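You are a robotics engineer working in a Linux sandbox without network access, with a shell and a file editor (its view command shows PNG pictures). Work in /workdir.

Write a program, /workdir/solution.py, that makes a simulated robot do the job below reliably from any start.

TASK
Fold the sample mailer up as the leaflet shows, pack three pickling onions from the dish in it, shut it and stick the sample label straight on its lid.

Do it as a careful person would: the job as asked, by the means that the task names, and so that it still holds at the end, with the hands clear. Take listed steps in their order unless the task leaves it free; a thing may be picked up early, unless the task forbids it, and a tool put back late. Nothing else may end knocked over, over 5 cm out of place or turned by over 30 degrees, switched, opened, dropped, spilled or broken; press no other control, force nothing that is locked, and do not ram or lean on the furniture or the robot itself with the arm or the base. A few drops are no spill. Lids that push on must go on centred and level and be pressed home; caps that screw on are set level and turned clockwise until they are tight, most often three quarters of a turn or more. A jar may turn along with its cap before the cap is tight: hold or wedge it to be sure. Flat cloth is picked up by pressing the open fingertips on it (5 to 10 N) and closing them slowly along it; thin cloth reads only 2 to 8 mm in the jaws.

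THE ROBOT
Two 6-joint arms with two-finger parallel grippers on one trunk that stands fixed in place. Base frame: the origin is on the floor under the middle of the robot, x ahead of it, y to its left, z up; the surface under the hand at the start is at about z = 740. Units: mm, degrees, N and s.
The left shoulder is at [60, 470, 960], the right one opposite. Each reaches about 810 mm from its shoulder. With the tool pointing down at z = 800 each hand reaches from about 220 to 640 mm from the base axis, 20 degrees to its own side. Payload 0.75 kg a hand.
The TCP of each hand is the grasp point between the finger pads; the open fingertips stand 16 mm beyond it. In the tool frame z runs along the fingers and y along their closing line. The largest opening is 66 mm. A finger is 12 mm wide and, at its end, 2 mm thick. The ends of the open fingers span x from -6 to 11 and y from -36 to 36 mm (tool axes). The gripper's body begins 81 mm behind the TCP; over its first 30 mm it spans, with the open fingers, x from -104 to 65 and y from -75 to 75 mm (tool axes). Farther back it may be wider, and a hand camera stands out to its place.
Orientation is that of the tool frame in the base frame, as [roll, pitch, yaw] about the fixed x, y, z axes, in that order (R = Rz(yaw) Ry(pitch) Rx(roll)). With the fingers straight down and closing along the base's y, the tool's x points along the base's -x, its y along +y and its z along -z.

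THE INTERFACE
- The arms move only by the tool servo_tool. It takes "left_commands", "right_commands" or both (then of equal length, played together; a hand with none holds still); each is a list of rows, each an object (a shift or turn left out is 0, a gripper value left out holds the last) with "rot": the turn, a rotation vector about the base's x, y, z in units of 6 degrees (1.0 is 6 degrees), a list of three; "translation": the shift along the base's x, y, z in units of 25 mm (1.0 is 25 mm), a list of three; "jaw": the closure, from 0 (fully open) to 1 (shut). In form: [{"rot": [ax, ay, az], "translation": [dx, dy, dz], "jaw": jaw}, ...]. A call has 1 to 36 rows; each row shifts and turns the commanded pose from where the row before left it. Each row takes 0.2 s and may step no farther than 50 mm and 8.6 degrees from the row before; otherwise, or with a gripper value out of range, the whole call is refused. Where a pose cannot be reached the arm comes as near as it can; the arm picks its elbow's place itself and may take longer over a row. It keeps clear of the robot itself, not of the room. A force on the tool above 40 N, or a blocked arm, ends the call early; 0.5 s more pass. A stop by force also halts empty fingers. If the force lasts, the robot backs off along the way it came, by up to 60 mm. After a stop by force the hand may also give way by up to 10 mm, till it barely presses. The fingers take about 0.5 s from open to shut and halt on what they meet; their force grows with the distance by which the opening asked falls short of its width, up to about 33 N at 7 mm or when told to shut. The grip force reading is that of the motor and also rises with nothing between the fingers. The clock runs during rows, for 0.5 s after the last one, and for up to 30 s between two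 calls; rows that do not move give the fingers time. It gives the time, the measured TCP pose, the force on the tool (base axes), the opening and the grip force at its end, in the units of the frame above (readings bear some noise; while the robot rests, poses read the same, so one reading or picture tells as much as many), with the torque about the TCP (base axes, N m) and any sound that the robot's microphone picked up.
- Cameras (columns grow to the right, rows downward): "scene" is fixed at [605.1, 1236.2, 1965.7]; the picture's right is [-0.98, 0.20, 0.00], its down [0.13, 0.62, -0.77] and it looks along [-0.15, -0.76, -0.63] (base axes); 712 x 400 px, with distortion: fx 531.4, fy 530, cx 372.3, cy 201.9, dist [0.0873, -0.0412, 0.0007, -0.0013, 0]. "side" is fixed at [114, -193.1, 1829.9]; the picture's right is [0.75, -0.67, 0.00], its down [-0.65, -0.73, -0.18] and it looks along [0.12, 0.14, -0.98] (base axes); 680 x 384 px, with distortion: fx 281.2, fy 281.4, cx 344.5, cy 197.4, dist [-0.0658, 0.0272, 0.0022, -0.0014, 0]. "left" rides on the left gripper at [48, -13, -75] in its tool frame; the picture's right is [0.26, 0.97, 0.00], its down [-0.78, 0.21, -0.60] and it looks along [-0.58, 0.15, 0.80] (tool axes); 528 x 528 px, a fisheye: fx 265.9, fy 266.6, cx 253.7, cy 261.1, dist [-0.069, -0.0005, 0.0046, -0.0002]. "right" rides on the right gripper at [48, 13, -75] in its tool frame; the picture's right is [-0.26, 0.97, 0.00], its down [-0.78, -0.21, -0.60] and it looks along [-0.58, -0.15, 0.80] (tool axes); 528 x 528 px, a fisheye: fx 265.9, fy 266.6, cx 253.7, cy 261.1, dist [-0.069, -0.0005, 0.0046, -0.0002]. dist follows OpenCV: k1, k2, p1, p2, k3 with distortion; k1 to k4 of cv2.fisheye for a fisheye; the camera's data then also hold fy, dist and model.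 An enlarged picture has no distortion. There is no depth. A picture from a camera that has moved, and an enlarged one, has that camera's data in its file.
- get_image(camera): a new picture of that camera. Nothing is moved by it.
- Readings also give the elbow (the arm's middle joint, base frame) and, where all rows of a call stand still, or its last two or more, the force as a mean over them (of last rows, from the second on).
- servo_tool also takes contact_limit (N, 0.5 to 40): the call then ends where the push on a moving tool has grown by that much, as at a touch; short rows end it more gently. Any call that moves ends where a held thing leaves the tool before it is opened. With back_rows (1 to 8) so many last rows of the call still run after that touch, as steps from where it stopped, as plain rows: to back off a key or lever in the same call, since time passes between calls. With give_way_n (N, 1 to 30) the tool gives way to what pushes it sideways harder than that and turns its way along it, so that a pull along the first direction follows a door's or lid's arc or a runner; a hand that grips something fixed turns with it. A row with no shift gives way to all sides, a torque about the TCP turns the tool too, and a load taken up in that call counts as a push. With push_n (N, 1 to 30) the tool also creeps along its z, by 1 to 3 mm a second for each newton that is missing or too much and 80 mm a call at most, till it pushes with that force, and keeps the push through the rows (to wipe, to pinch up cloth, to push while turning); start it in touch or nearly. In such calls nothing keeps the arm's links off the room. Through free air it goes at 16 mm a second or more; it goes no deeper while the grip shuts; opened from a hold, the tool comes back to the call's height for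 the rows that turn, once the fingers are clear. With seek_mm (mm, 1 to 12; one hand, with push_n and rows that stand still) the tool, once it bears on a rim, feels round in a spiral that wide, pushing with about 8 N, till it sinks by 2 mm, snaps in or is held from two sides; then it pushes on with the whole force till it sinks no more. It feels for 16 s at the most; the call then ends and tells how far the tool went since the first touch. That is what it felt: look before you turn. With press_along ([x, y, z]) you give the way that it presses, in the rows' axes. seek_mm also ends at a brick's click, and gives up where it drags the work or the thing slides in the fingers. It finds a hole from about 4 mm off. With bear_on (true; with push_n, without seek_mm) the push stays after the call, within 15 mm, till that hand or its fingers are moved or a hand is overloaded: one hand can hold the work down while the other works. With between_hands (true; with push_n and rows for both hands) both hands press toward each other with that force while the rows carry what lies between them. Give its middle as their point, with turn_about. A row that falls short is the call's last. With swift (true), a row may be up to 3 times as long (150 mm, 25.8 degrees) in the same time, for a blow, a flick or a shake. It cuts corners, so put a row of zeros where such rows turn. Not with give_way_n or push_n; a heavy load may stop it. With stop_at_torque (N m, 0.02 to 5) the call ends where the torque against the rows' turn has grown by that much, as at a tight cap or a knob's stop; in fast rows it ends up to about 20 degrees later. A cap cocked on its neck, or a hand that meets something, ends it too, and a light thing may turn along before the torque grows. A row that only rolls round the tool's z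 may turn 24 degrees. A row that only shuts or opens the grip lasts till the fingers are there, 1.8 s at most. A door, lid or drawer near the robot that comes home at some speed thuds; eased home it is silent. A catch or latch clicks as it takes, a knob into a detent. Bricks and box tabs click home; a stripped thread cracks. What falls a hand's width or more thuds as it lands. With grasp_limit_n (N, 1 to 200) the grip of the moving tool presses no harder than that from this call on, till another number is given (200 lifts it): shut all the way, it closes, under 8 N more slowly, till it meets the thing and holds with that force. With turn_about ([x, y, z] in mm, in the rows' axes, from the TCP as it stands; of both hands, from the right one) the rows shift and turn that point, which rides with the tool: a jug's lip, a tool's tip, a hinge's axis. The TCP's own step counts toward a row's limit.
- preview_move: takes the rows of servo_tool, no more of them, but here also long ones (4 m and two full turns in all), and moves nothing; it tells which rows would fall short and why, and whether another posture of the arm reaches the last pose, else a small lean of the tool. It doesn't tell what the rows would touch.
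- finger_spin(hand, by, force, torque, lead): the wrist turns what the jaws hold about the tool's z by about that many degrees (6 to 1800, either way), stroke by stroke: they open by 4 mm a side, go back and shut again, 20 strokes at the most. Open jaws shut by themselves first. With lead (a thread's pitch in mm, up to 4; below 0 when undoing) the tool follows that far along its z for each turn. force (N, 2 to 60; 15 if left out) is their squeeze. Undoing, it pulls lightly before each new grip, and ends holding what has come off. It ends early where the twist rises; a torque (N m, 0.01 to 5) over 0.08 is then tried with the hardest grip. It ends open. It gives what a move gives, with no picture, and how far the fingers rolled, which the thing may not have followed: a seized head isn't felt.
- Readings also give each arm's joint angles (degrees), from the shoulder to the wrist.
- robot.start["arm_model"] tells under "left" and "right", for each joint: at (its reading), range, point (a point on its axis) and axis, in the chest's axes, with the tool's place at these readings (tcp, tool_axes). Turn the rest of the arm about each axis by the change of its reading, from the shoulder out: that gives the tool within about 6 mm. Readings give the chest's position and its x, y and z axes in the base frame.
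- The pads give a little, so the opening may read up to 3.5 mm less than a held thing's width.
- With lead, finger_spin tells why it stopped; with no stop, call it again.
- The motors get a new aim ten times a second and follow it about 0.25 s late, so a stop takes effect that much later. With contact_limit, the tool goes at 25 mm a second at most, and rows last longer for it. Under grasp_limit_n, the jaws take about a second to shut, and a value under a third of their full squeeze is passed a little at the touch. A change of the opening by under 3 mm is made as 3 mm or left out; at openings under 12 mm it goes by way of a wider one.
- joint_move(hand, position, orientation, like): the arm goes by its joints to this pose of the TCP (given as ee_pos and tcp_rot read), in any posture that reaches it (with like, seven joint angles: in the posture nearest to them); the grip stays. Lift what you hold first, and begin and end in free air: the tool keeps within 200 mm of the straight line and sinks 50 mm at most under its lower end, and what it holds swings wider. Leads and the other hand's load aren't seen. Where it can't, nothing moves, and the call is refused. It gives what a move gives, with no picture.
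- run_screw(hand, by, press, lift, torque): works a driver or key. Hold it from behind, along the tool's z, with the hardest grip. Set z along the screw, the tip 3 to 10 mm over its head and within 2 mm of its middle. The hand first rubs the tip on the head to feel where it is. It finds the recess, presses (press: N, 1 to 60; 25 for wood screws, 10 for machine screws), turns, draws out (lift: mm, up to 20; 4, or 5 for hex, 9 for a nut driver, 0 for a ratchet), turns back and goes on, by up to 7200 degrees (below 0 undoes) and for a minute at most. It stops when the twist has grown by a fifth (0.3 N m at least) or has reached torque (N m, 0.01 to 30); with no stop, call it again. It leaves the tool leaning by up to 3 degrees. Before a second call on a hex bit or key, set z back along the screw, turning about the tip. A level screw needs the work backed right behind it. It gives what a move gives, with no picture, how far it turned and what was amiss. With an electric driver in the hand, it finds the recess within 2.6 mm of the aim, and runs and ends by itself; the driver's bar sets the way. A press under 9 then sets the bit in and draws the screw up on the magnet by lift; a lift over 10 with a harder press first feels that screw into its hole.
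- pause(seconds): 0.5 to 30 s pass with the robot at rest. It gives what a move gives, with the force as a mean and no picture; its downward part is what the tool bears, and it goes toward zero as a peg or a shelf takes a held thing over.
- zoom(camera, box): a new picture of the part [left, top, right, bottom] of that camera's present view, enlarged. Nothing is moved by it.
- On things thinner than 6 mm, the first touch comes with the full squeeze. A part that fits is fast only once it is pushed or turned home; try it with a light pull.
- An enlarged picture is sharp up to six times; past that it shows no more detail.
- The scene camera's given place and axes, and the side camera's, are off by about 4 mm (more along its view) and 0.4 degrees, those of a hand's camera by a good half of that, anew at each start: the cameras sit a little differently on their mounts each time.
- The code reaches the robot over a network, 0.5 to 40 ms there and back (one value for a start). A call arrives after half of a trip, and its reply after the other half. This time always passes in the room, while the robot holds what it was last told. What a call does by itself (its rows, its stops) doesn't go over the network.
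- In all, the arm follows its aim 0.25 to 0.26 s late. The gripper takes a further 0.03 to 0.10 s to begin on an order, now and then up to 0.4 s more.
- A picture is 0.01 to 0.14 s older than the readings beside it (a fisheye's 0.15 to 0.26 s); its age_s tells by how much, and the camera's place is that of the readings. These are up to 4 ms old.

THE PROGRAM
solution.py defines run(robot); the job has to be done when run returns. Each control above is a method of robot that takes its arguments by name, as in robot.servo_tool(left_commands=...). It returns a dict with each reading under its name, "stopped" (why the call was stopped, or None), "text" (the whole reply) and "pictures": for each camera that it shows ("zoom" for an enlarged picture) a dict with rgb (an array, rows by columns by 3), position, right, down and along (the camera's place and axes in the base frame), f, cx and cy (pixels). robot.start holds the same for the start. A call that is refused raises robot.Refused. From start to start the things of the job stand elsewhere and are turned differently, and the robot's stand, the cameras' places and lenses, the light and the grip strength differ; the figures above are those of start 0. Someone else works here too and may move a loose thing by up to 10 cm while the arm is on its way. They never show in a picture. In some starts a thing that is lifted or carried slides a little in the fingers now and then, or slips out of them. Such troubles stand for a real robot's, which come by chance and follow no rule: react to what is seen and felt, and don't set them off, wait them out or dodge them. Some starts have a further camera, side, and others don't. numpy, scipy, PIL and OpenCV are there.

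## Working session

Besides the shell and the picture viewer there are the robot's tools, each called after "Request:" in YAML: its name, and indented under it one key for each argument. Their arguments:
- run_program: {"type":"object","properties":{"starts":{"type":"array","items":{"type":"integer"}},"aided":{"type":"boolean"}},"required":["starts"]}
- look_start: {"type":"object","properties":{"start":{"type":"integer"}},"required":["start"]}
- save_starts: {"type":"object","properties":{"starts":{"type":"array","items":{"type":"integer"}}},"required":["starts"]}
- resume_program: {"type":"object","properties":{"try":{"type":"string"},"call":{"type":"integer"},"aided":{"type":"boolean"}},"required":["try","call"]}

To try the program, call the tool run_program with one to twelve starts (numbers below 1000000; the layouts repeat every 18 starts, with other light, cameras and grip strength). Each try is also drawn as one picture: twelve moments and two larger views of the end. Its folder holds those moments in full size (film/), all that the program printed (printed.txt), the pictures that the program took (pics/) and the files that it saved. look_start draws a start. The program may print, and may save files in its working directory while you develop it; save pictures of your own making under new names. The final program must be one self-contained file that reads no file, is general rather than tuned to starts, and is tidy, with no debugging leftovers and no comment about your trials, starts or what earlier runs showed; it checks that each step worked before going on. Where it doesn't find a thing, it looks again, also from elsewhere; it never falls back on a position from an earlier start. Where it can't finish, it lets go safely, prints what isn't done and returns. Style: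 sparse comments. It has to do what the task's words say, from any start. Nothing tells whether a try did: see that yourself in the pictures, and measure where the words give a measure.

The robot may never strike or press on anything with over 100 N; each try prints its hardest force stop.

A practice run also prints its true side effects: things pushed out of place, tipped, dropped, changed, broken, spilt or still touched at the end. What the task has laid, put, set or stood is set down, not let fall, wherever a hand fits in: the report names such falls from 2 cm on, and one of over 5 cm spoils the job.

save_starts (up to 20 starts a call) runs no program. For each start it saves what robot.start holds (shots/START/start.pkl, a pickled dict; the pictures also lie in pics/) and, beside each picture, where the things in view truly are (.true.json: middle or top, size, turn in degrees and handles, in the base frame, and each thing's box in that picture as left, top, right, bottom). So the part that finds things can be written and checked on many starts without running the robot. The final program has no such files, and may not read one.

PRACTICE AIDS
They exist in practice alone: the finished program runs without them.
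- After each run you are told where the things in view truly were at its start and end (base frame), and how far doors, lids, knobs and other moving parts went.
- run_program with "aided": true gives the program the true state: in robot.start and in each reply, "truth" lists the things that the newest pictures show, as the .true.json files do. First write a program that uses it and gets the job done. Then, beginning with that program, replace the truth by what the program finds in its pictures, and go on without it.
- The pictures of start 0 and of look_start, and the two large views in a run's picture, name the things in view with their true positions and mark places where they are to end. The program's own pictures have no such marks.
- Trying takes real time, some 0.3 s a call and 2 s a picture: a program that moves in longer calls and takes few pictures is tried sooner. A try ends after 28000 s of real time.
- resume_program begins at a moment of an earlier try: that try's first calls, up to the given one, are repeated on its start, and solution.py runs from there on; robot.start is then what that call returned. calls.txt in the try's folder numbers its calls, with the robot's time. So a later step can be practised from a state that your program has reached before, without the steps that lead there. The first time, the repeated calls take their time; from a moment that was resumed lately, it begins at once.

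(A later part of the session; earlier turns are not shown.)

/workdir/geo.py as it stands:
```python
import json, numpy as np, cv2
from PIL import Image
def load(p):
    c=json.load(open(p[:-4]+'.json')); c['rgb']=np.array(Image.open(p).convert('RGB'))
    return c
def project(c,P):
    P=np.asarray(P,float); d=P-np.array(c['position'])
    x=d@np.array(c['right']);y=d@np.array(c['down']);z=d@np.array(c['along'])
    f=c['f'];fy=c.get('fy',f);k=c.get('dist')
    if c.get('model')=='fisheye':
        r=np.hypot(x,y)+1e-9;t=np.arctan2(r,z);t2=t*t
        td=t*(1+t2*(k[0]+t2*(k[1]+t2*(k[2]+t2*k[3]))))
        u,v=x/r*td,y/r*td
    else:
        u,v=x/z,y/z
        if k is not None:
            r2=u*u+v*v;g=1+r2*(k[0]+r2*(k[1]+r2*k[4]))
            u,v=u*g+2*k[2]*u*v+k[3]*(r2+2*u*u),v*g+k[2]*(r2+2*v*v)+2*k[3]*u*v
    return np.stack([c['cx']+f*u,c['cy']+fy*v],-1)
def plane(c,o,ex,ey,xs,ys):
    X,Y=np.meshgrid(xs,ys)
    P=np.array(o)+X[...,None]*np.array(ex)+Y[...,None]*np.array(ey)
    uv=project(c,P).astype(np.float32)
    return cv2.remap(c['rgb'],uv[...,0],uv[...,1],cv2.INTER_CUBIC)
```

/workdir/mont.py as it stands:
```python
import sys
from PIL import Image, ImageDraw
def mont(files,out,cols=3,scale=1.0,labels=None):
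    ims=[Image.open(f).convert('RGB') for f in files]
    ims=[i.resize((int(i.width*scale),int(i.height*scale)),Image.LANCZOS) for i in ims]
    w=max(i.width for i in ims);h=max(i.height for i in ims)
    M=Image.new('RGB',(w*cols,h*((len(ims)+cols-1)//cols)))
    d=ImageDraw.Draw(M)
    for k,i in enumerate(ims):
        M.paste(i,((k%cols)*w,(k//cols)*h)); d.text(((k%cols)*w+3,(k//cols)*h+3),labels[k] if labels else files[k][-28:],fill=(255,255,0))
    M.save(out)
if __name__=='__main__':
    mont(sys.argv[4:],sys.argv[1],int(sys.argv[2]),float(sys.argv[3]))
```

View /workdir/v/a.png

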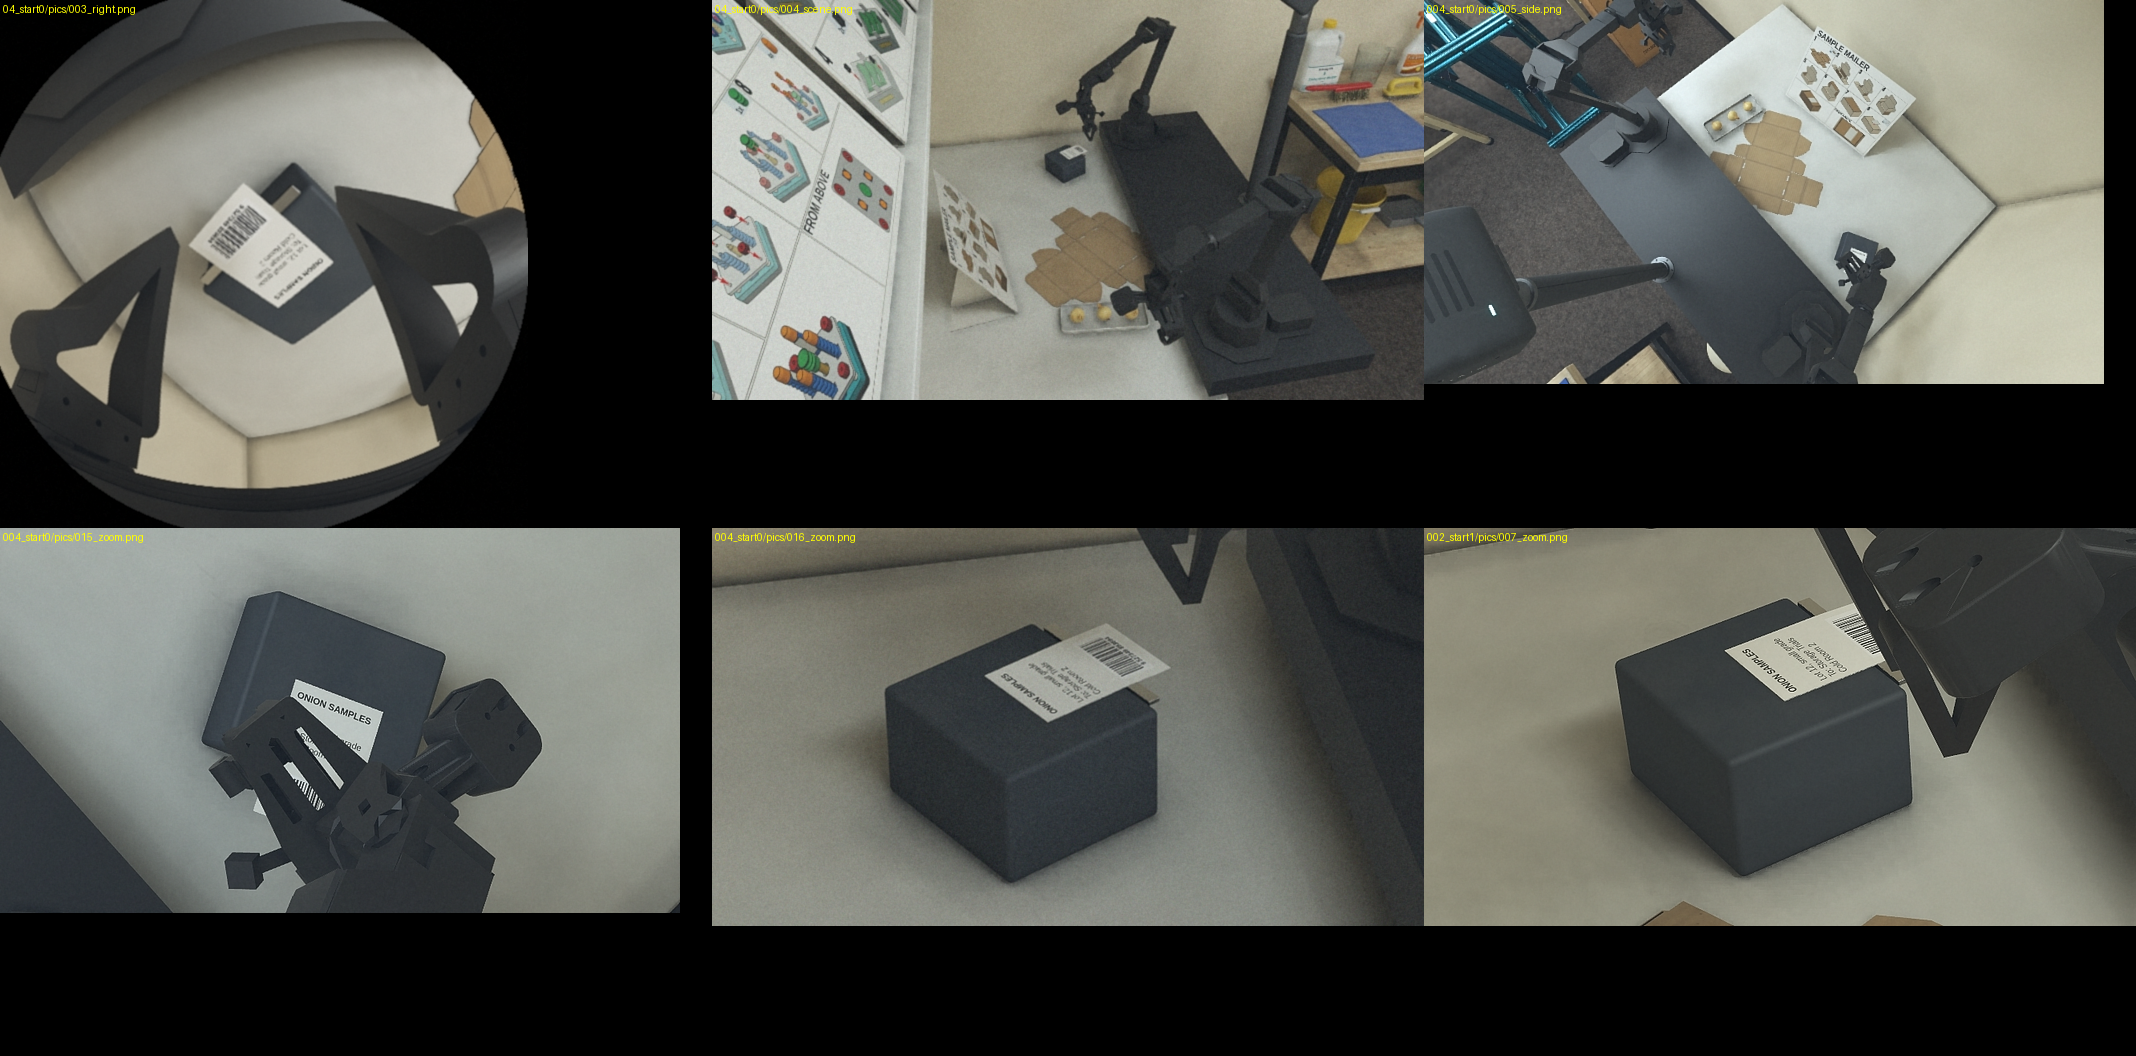

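View /workdir/runs/004_start0/film.png

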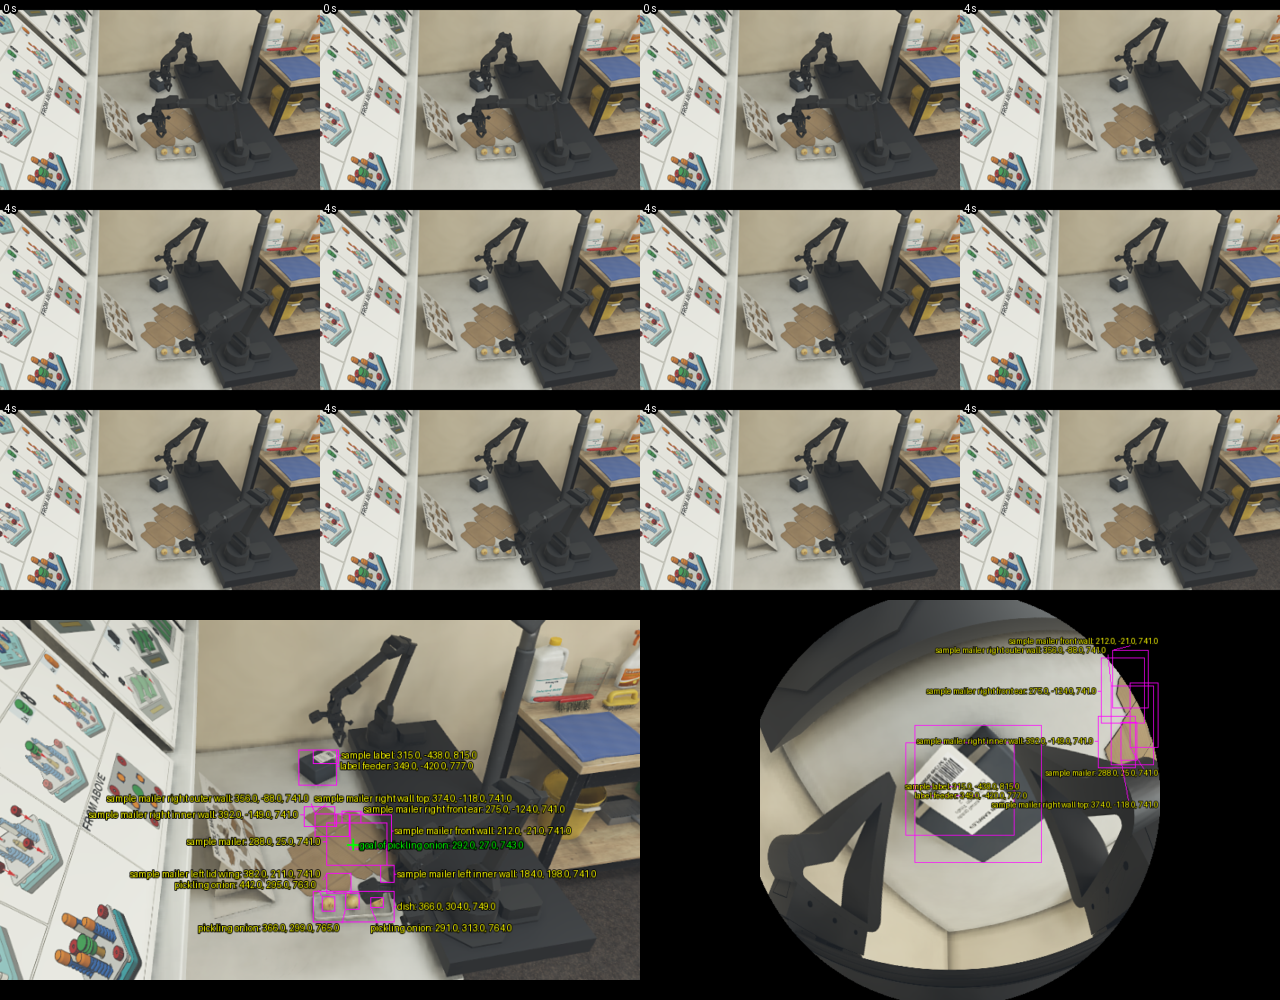

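```bash
cd /workdir
cat > t.py <<'E'
import pickle
for s in range(18):
    st=pickle.load(open(f'shots/{s}/start.pkl','rb'))
    print(s,[(k,st['pictures'][k]['position'].round().tolist(),st['pictures'][k]['f']) for k in ('scene','side')])
E
python3 t.py
python3 mont.py v/a.png 4 0.75 shots/{1,2,3,4,5,6,7,8,9,10,11,12,13,14,15,16}/pics/000_side.png
```

```text
0 [('scene', [605.0, 1236.0, 1966.0], 531.4), ('side', [114.0, -193.0, 1830.0], 281.2)]
1 [('scene', [560.0, 643.0, 1481.0], 398.6), ('side', [-193.0, 389.0, 1518.0], 465.2)]
2 [('scene', [499.0, 957.0, 1772.0], 503.5), ('side', [96.0, 109.0, 1825.0], 338.8)]
3 [('scene', [-220.0, 508.0, 1540.0], 466.0), ('side', [156.0, 14.0, 1890.0], 368.0)]
4 [('scene', [396.0, 970.0, 1748.0], 479.0), ('side', [141.0, 33.0, 1844.0], 412.4)]
5 [('scene', [480.0, 771.0, 1377.0], 531.4), ('side', [-22.0, 217.0, 2158.0], 440.7)]
6 [('scene', [197.0, 770.0, 1436.0], 396.2), ('side', [201.0, 168.0, 1839.0], 255.3)]
7 [('scene', [604.0, 618.0, 1515.0], 413.6), ('side', [45.0, -83.0, 1832.0], 438.0)]
8 [('scene', [760.0, 620.0, 1364.0], 401.8), ('side', [217.0, -152.0, 1833.0], 255.2)]
9 [('scene', [201.0, 662.0, 1463.0], 415.7), ('side', [176.0, -86.0, 1821.0], 414.6)]
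10 [('scene', [317.0, 1132.0, 1612.0], 531.4), ('side', [49.0, -197.0, 2197.0], 406.9)]
11 [('scene', [-104.0, -444.0, 1616.0], 376.2), ('side', [230.0, 157.0, 1826.0], 264.6)]
12 [('scene', [680.0, 511.0, 1578.0], 405.5), ('side', [56.0, 226.0, 1774.0], 312.7)]
13 [('scene', [-286.0, 367.0, 1986.0], 531.4), ('side', [-42.0, -160.0, 1808.0], 379.9)]
14 [('scene', [-56.0, 742.0, 1357.0], 490.1), ('side', [36.0, 149.0, 2158.0], 441.0)]
15 [('scene', [-151.0, 321.0, 1635.0], 421.9), ('side', [-111.0, -268.0, 2118.0], 467.9)]
16 [('scene', [440.0, 872.0, 1712.0], 507.8), ('side', [156.0, -72.0, 1806.0], 388.0)]
17 [('scene', [633.0, 1165.0, 1394.0], 531.4), ('side', [198.0, -8.0, 1857.0], 335.7)]
```

View /workdir/v/a.png

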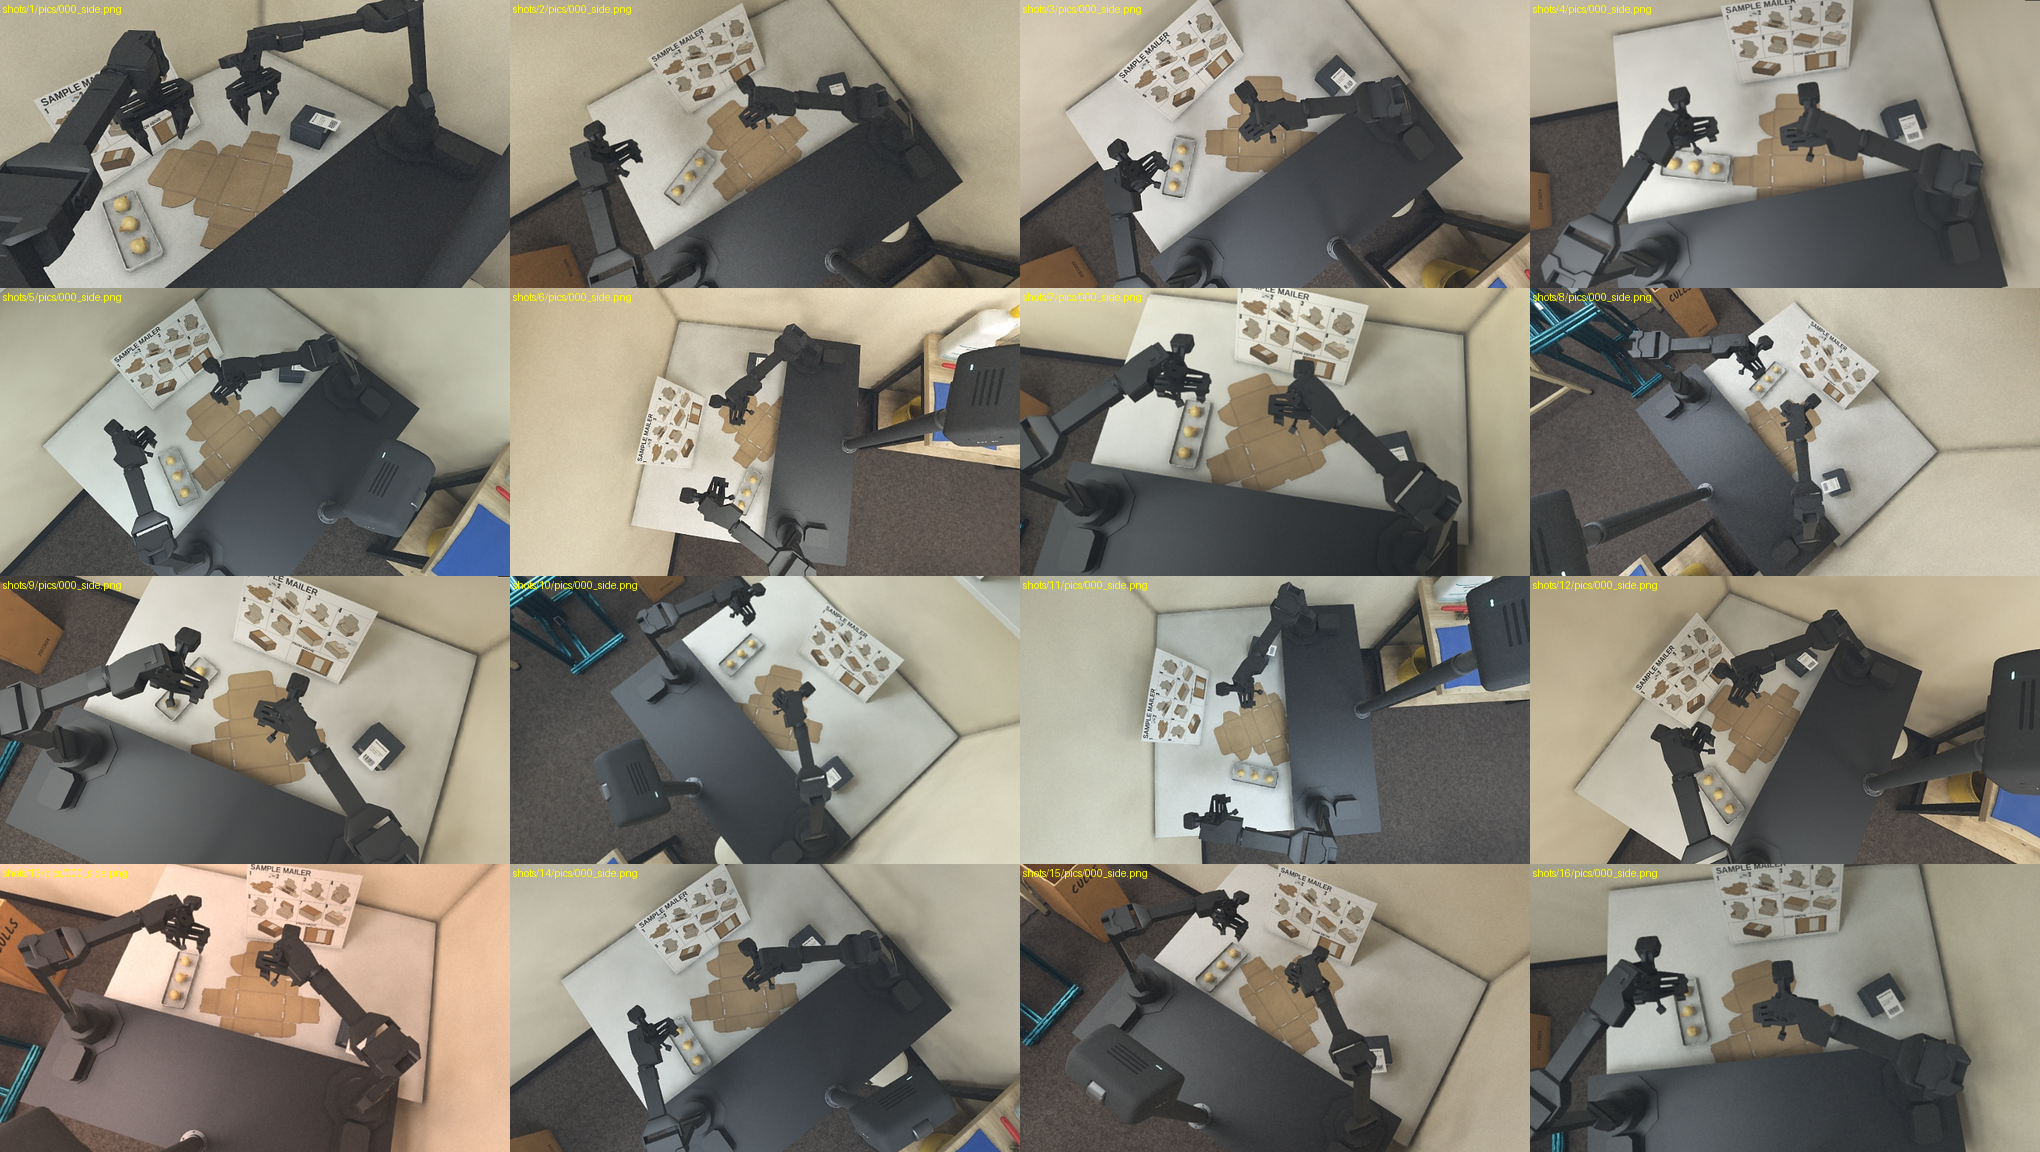

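```bash
cd /workdir; cat > solution.py <<'E'
import numpy as np, pickle
from scipy.spatial.transform import Rotation as Rot
def proj(c,P):
    d=np.array(P)-c['position'];return np.array([c['cx']+c['f']*(d@c['right'])/(d@c['along']),c['cy']+c['f']*(d@c['down'])/(d@c['along'])])
def run(robot):
    cam=robot.start['pictures']['scene']
    def show(tag,r,h='left'):
        print(tag,r['time'],r[h+'_ee_pos'],r[h+'_tcp_rot'],r[h+'_ft_force'],r[h+'_joint angles'],r['stopped'],list(r['pictures']))
    show('s',robot.start)
    z={'translation':[0,0,0]}
    for k in range(3):
        r=robot.servo_tool(left_commands=[z]);show('zero',r)
    print(r['text'][-600:])
    for k in range(6):
        r=robot.servo_tool(left_commands=[{'translation':[0,0,-2/25]}]);show('-2z',r)
    for k in range(6):
        r=robot.servo_tool(left_commands=[{'translation':[0,0,2/25]}]);show('+2z',r)
    for k in range(6):
        r=robot.servo_tool(left_commands=[{'translation':[2/25,0,0]}]);show('+2x',r)
    r=robot.servo_tool(left_commands=[{'translation':[-1,0,0]}]*3);show('-75x',r)
    r=robot.pause(seconds=1);show('p',r)
    r=robot.servo_tool(left_commands=[{'translation':[1,0,0]}]*3);show('+75x',r)
    r=robot.pause(seconds=1);show('p',r)
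    p=np.array([400,230,900.])
    v=p-cam['position'];v/=np.linalg.norm(v)
    zz=np.cross(v,[1,0,0]);zz/=np.linalg.norm(zz)
    if zz[2]>0: zz=-zz
    print(v,zz)
    log=[]
    for name,R in (('x',np.c_[v,np.cross(zz,v),zz]),('-x',np.c_[-v,np.cross(zz,-v),zz]),('y',np.c_[np.cross(v,zz),v,zz]),('-y',np.c_[np.cross(-v,zz),-v,zz])):
        try:
            r=robot.joint_move(hand='left',position=p.tolist(),orientation=Rot.from_matrix(R).as_euler('xyz',degrees=True).tolist());show(name,r)
        except robot.Refused as e:
            print(name,e);continue
        for jaw in (0,1):
            r=robot.servo_tool(left_commands=[{'jaw':jaw}]*2)
            c=proj(cam,p-zz*80)
            a=robot.zoom(camera='scene',box=[int(c[0]-110),int(c[1]-110),int(c[0]+110),int(c[1]+110)])
            c=proj(cam,p-zz*25)
            b=robot.zoom(camera='scene',box=[int(c[0]-50),int(c[1]-45),int(c[0]+50),int(c[1]+45)])
            log.append((name,jaw,r['left_ee_pos'],r['left_tcp_rot'],a['pictures']['zoom'],b['pictures']['zoom']))
    pickle.dump(log,open('grip.pkl','wb'))
E
```

```text
(no output)
```

Request:
run_program:
  starts: [5]

```text
start 5: the program ran to its end; ended at 42 s after 53 calls; force stops 0; side effects: none; picture: runs/005_start5/film.png
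truly, at the start (base frame, mm): sample mailer middle [247.0, 21.0, 741.0], turned -97.0 degrees; pickling onion middle [288.0, 322.0, 764.0], turned -112.0 degrees; sample mailer inside top [251.0, 21.0, 743.0], turned -97.0 degrees; pickling onion middle [428.0, 264.0, 763.0], turned -112.0 degrees; pickling onion middle [356.0, 289.0, 765.0], turned -112.0 degrees; sample label middle [278.0, -434.0, 815.0], turned -52.0 degrees; sample mailer right back ear middle [319.0, -109.0, 741.0], turned to 0.0 degrees (shut 90.0, open 0.0); dish middle [358.0, 293.0, 749.0], turned -112.0 degrees; sample mailer back wall middle [336.0, 10.0, 741.0], turned to -0.0 degrees (shut 90.0, open 0.0); sample mailer right lid wing middle [408.0, -111.0, 741.0], turned to 0.0 degrees (shut 90.0, open 0.0); sample mailer lid middle [422.0, -1.0, 741.0], turned to -0.0 degrees (shut 90.0, open 0.0); sample mailer right outer wall middle [230.0, -108.0, 741.0], turned to -0.0 degrees (shut 90.0, open 0.0); sample mailer right wall top middle [226.0, -144.0, 741.0], turned to 0.0 degrees (shut 90.0, open 0.0); sample mailer right inner wall middle [221.0, -179.0, 741.0], turned to 0.0 degrees (shut 90.0, open 0.0); sample mailer tuck flap middle [505.0, -12.0, 741.0], turned to -0.0 degrees (shut 90.0, open 0.0); sample mailer left inner wall middle [273.0, 222.0, 741.0], turned to 0.0 degrees (shut 90.0, open 0.0)
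truly, at the end (base frame, mm): sample mailer middle [247.0, 21.0, 741.0], turned -97.0 degrees; pickling onion middle [288.0, 322.0, 764.0], turned -112.0 degrees; sample mailer inside top [251.0, 21.0, 743.0], turned -97.0 degrees; pickling onion middle [428.0, 264.0, 763.0], turned -112.0 degrees; pickling onion middle [356.0, 289.0, 765.0], turned -112.0 degrees; sample label middle [278.0, -434.0, 815.0], turned -52.0 degrees; dish middle [358.0, 293.0, 749.0], turned -112.0 degrees; sample mailer left back ear middle [349.0, 129.0, 741.0], turned to 0.0 degrees (shut 90.0, open 0.0); sample mailer left inner wall middle [273.0, 222.0, 741.0], turned to 0.0 degrees (shut 90.0, open 0.0); sample mailer left lid wing middle [436.0, 109.0, 741.0], turned to 0.0 degrees (shut 90.0, open 0.0); sample mailer left wall top middle [268.0, 187.0, 741.0], turned to 0.0 degrees (shut 90.0, open 0.0); sample mailer left outer wall middle [264.0, 151.0, 741.0], turned to -0.0 degrees (shut 90.0, open 0.0); sample mailer back wall middle [336.0, 10.0, 741.0], turned to -0.0 degrees (shut 90.0, open 0.0); sample mailer lid middle [422.0, -1.0, 741.0], turned to -0.0 degrees (shut 90.0, open 0.0); sample mailer left front ear middle [175.0, 152.0, 741.0], turned to -0.0 degrees (shut 90.0, open 0.0); sample mailer right back ear middle [319.0, -109.0, 741.0], turned to 0.0 degrees (shut 90.0, open 0.0)
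truly, parts that move: sample mailer right back ear turns from 90 (shut) to 0 (open) degrees: 0 at the start, 0 to 0 on the way, 0 at the end; sample mailer back wall turns from 90 (shut) to 0 (open) degrees: -0 at the start, -0 to -0 on the way, -0 at the end; sample mailer right lid wing turns from 90 (shut) to 0 (open) degrees: 0 at the start, 0 to 0 on the way, 0 at the end; sample mailer lid turns from 90 (shut) to 0 (open) degrees: -0 at the start, -0 to -0 on the way, -0 at the end; sample mailer right outer wall turns from 90 (shut) to 0 (open) degrees: -0 at the start, -0 to -0 on the way, -0 at the end; sample mailer right wall top turns from 90 (shut) to 0 (open) degrees: 0 at the start, 0 to 0 on the way, 0 at the end; sample mailer right inner wall turns from 90 (shut) to 0 (open) degrees: 0 at the start, 0 to 0 on the way, 0 at the end; sample mailer tuck flap turns from 90 (shut) to 0 (open) degrees: -0 at the start, -0 to -0 on the way, -0 at the end
 0.1, 85.7, 24.8] None []
+2z 7.4 [429.8, 297.9, 1019.8] [179.8, -0.5, -180.0] [-3.7, 2.1, -1.5] [24.9, 10.0, 0.0, 84.9, 0.1, 85.7, 24.8] None []
+2z 8.1 [428.7, 298.7, 1019.7] [179.7, -0.8, 180.0] [-6.6, 2.9, -3.1] [24.9, 10.0, 0.0, 84.9, 0.1, 86.0, 24.8] None []
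+2z 8.8 [428.1, 299.0, 1020.8] [179.6, -1.0, 180.0] [-6.7, 3.2, -3.8] [24.9, 10.0, 0.0, 84.7, 0.1, 86.4, 24.8] None []
+2z 9.6 [427.5, 299.3, 1021.3] [179.5, -1.2, -180.0] [-6.4, 3.4, -4.1] [24.9, 10.0, 0.0, 84.6, 0.1, 86.7, 24.8] None []
+2z 10.3 [427.7, 299.1, 1023.7] [179.5, -1.1, -180.0] [-7.7, 3.5, -4.4] [24.9, 10.0, 0.0, 84.1, 0.1, 87.1, 24.8] None []
+2z 11.0 [428.3, 298.9, 1026.8] [179.6, -1.0, 180.0] [-7.3, 3.7, -4.0] [24.9, 10.0, 0.0, 83.6, 0.1, 87.6, 24.8] None []
+2x 11.7 [429.3, 298.3, 1029.2] [179.7, -0.8, 180.0] [-9.5, 3.6, -4.8] [24.9, 10.0, 0.0, 83.1, 0.1, 87.8, 24.8] None []
+2x 12.4 [430.9, 297.7, 1029.0] [179.7, -0.8, 179.9] [-9.0, 4.4, -4.4] [24.9, 10.4, 0.0, 82.7, 0.1, 87.9, 24.7] None []
+2x 13.3 [432.1, 298.4, 1028.7] [179.6, -0.9, 179.9] [-9.4, 5.3, -4.5] [24.7, 10.6, 0.0, 82.4, 0.1, 88.0, 24.6] None []
+2x 14.0 [434.6, 297.0, 1028.2] [179.7, -0.8, 179.9] [-9.0, 4.1, -4.8] [24.7, 11.1, 0.0, 81.8, 0.1, 88.0, 24.6] None []
+2x 14.7 [436.6, 297.9, 1029.0] [179.7, -0.8, 179.9] [-10.2, 4.6, -5.4] [24.5, 11.3, 0.0, 81.3, 0.0, 88.3, 24.4] None []
+2x 15.5 [438.8, 298.4, 1028.7] [179.7, -0.8, 179.9] [-10.1, 3.7, -4.3] [24.4, 11.7, 0.0, 80.9, 0.0, 88.3, 24.2] None []
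-75x 16.6 [367.6, 298.6, 1027.8] [179.4, -1.3, 179.9] [8.8, -4.7, 3.2] [29.1, -0.1, 0.0, 96.4, 0.1, 85.2, 28.9] None []
p 18.1 [366.6, 298.9, 1027.0] [179.3, -1.4, 179.9] [9.6, -4.8, 2.6] [29.1, -0.2, 0.0, 96.6, 0.1, 85.2, 28.9] None []
+75x 19.2 [436.9, 301.1, 1028.3] [179.6, -0.8, -180.0] [-8.8, 4.6, -4.8] [24.1, 11.2, 0.0, 81.7, 0.0, 88.1, 24.1] None []
p 20.8 [437.6, 300.7, 1028.5] [179.7, -0.8, -180.0] [-10.0, 3.3, -4.3] [24.1, 11.3, 0.0, 81.4, 0.0, 88.2, 24.1] None []
[-0.10968575 -0.74561509 -0.65728774] [-0.          0.66127768 -0.7501412 ]
x 22.9 [397.3, 231.9, 894.8] [173.4, 41.1, -99.1] [-6.3, 7.9, 1.0] [47.5, 36.8, 0.0, 76.8, -26.4, 98.9, 134.4] None []
-x 28.3 [398.0, 232.4, 894.3] [-173.4, -41.6, 81.1] [-8.5, 9.1, 0.4] [47.5, 37.3, 0.0, 76.3, -26.7, 99.4, -45.4] None []
y 33.4 [398.2, 232.2, 894.0] [-138.2, 4.9, -4.4] [-4.6, 2.5, 0.5] [47.5, 37.3, 0.0, 76.4, -26.7, 99.3, -135.3] None []
-y 39.6 [398.0, 232.2, 894.0] [138.2, -5.2, 175.2] [-2.3, 2.5, 0.6] [47.5, 37.3, 0.0, 76.4, -26.7, 99.3, 44.2] None []
```

```bash
cd /workdir; cat runs/005*/printed.txt; ls runs/005* runs/005*/pics | head -30
```

```text
s 0.0 [429.1, 298.3, 1028.6] [179.7, -0.9, 179.9] [-0.2, 0.3, -0.6] [24.9, 10.0, 0.0, 83.3, 0.1, 87.7, 24.7] None ['scene', 'right', 'left', 'side']
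zero 0.8 [429.1, 298.4, 1028.7] [179.7, -0.8, 179.9] [-2.0, 0.7, -2.6] [24.9, 10.0, 0.0, 83.3, 0.1, 87.7, 24.7] None []
zero 1.6 [429.1, 298.4, 1028.7] [179.7, -0.8, 179.9] [-1.7, 0.9, -1.9] [24.9, 10.0, 0.0, 83.3, 0.1, 87.7, 24.7] None []
zero 2.3 [429.1, 298.4, 1028.7] [179.7, -0.8, 179.9] [-1.7, 0.8, -1.6] [24.9, 10.0, 0.0, 83.2, 0.1, 87.7, 24.7] None []
ft_grasp_force: 0.1
left_joint angles: [24.9, 10.0, 0.0, 83.2, 0.1, 87.7, 24.7]
left_elbow: [160.0, 423.0, 1245.0]
right_ee_pos: [346.0, -66.1, 1025.7]
right_tcp_rot: [-179.1, -0.6, -179.8]
right_ft_force: [2.6, 4.2, 3.1]
right_mean force: [3.28, 3.93, 2.4]
right_moment: [-0.12, 0.1, 0.01]
right_gripper_width: 65.9
right_grasp_force: 0.0
right_joint angles: [54.7, 29.7, 0.0, 53.8, 0.0, 97.6, 54.4]
right_elbow: [176.1, -306.1, 1191.1]
left joints allow a turn about the tool's z of: [200.0, -150.0]
chest position: [0.2, -0.1, 959.9]
chest axes: [[1.0, 0.0, 0.0], [0.0, 1.0, 0.0], [0.0, 0.0, 1.0]]
-2z 3.0 [429.2, 298.4, 1028.7] [179.7, -0.8, 179.9] [1.2, -0.7, 2.5] [24.9, 10.0, 0.0, 83.2, 0.1, 87.7, 24.7] None []
-2z 3.7 [429.7, 298.3, 1027.7] [179.8, -0.6, 179.9] [4.1, -1.9, 3.9] [24.9, 10.0, 0.0, 83.4, 0.1, 87.3, 24.7] None []
-2z 4.5 [429.4, 298.3, 1025.0] [179.8, -0.7, -180.0] [4.1, -1.7, 4.2] [24.9, 10.0, 0.0, 83.9, 0.1, 86.9, 24.8] None []
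-2z 5.2 [429.3, 298.3, 1022.8] [179.8, -0.6, -180.0] [4.0, -1.4, 3.9] [24.9, 10.0, 0.0, 84.3, 0.1, 86.4, 24.8] None []
-2z 5.9 [429.9, 298.1, 1021.8] [179.9, -0.5, -180.0] [3.3, -2.0, 4.4] [24.9, 10.0, 0.0, 84.5, 0.1, 86.0, 24.8] None []
-2z 6.7 [429.9, 297.9, 1020.0] [179.8, -0.5, -180.0] [3.4, -1.0, 3.3] [24.9, 10.0, 0.0, 84.9, 0.1, 85.7, 24.8] None []
+2z 7.4 [429.8, 297.9, 1019.8] [179.8, -0.5, -180.0] [-3.7, 2.1, -1.5] [24.9, 10.0, 0.0, 84.9, 0.1, 85.7, 24.8] None []
+2z 8.1 [428.7, 298.7, 1019.7] [179.7, -0.8, 180.0] [-6.6, 2.9, -3.1] [24.9, 10.0, 0.0, 84.9, 0.1, 86.0, 24.8] None []
+2z 8.8 [428.1, 299.0, 1020.8] [179.6, -1.0, 180.0] [-6.7, 3.2, -3.8] [24.9, 10.0, 0.0, 84.7, 0.1, 86.4, 24.8] None []
+2z 9.6 [427.5, 299.3, 1021.3] [179.5, -1.2, -180.0] [-6.4, 3.4, -4.1] [24.9, 10.0, 0.0, 84.6, 0.1, 86.7, 24.8] None []
+2z 10.3 [427.7, 299.1, 1023.7] [179.5, -1.1, -180.0] [-7.7, 3.5, -4.4] [24.9, 10.0, 0.0, 84.1, 0.1, 87.1, 24.8] None []
+2z 11.0 [428.3, 298.9, 1026.8] [179.6, -1.0, 180.0] [-7.3, 3.7, -4.0] [24.9, 10.0, 0.0, 83.6, 0.1, 87.6, 24.8] None []
+2x 11.7 [429.3, 298.3, 1029.2] [179.7, -0.8, 180.0] [-9.5, 3.6, -4.8] [24.9, 10.0, 0.0, 83.1, 0.1, 87.8, 24.8] None []
+2x 12.4 [430.9, 297.7, 1029.0] [179.7, -0.8, 179.9] [-9.0, 4.4, -4.4] [24.9, 10.4, 0.0, 82.7, 0.1, 87.9, 24.7] None []
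+2x 13.3 [432.1, 298.4, 1028.7] [179.6, -0.9, 179.9] [-9.4, 5.3, -4.5] [24.7, 10.6, 0.0, 82.4, 0.1, 88.0, 24.6] None []
+2x 14.0 [434.6, 297.0, 1028.2] [179.7, -0.8, 179.9] [-9.0, 4.1, -4.8] [24.7, 11.1, 0.0, 81.8, 0.1, 88.0, 24.6] None []
+2x 14.7 [436.6, 297.9, 1029.0] [179.7, -0.8, 179.9] [-10.2, 4.6, -5.4] [24.5, 11.3, 0.0, 81.3, 0.0, 88.3, 24.4] None []
+2x 15.5 [438.8, 298.4, 1028.7] [179.7, -0.8, 179.9] [-10.1, 3.7, -4.3] [24.4, 11.7, 0.0, 80.9, 0.0, 88.3, 24.2] None []
-75x 16.6 [367.6, 298.6, 1027.8] [179.4, -1.3, 179.9] [8.8, -4.7, 3.2] [29.1, -0.1, 0.0, 96.4, 0.1, 85.2, 28.9] None []
p 18.1 [366.6, 298.9, 1027.0] [179.3, -1.4, 179.9] [9.6, -4.8, 2.6] [29.1, -0.2, 0.0, 96.6, 0.1, 85.2, 28.9] None []
+75x 19.2 [436.9, 301.1, 1028.3] [179.6, -0.8, -180.0] [-8.8, 4.6, -4.8] [24.1, 11.2, 0.0, 81.7, 0.0, 88.1, 24.1] None []
p 20.8 [437.6, 300.7, 1028.5] [179.7, -0.8, -180.0] [-10.0, 3.3, -4.3] [24.1, 11.3, 0.0, 81.4, 0.0, 88.2, 24.1] None []
[-0.10968575 -0.74561509 -0.65728774] [-0.          0.66127768 -0.7501412 ]
x 22.9 [397.3, 231.9, 894.8] [173.4, 41.1, -99.1] [-6.3, 7.9, 1.0] [47.5, 36.8, 0.0, 76.8, -26.4, 98.9, 134.4] None []
-x 28.3 [398.0, 232.4, 894.3] [-173.4, -41.6, 81.1] [-8.5, 9.1, 0.4] [47.5, 37.3, 0.0, 76.3, -26.7, 99.4, -45.4] None []
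y 33.4 [398.2, 232.2, 894.0] [-138.2, 4.9, -4.4] [-4.6, 2.5, 0.5] [47.5, 37.3, 0.0, 76.4, -26.7, 99.3, -135.3] None []
-y 39.6 [398.0, 232.2, 894.0] [138.2, -5.2, 175.2] [-2.3, 2.5, 0.6] [47.5, 37.3, 0.0, 76.4, -26.7, 99.3, 44.2] None []
runs/005_start5:
calls.txt
film
film.png
grip.pkl
pics
printed.txt
solution.py

runs/005_start5/pics:
000_left.json
000_left.png
000_right.json
000_right.png
000_scene.json
000_scene.png
000_side.json
000_side.png
032_zoom.json
032_zoom.png
033_zoom.json
033_zoom.png
035_zoom.json
035_zoom.png
036_zoom.json
036_zoom.png
040_zoom.json
040_zoom.png
041_zoom.json
041_zoom.png
```

```bash
cd /workdir; cat > t.py <<'E'
from geo import *
import pickle
from scipy.spatial.transform import Rotation as Rot
L=pickle.load(open('runs/005_start5/grip.pkl','rb'))
ims=[]
for name,jaw,p,e,a,b in L:
    if (name,jaw) not in (('x',0),('-x',1),('y',0),('-y',0),('x',1),('-x',0)): continue
    R=Rot.from_euler('xyz',e,degrees=True).as_matrix()
    ex=R[:,1] if 'x' in name else R[:,0]
    s=0.45
    xs=np.arange(-150,150,s);ys=np.arange(-250,40,s)
    im=plane(a,p,ex,R[:,2],xs,ys);im2=plane(b,p,ex,R[:,2],xs,ys)
    m=cv2.erode((im2.sum(2)>0).astype(np.uint8),np.ones((7,7)))>0; im[m]=im2[m]
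    im=(255*(im/255.)**0.55).astype(np.uint8)
    for x in range(-140,150,20):
        for y in range(-240,40,20):
            cv2.circle(im,(int((x+150)/s),int((y+250)/s)),2 if x==0 or y==0 else 1,(255,0,0),-1)
    cv2.putText(im,name,(10,20),0,0.7,(255,255,0))
    ims.append(im)
Image.fromarray(np.vstack([np.hstack(ims[:3]),np.hstack(ims[3:])])).save('v/a.png')
E
python3 t.py
```

```text
(no output)
```

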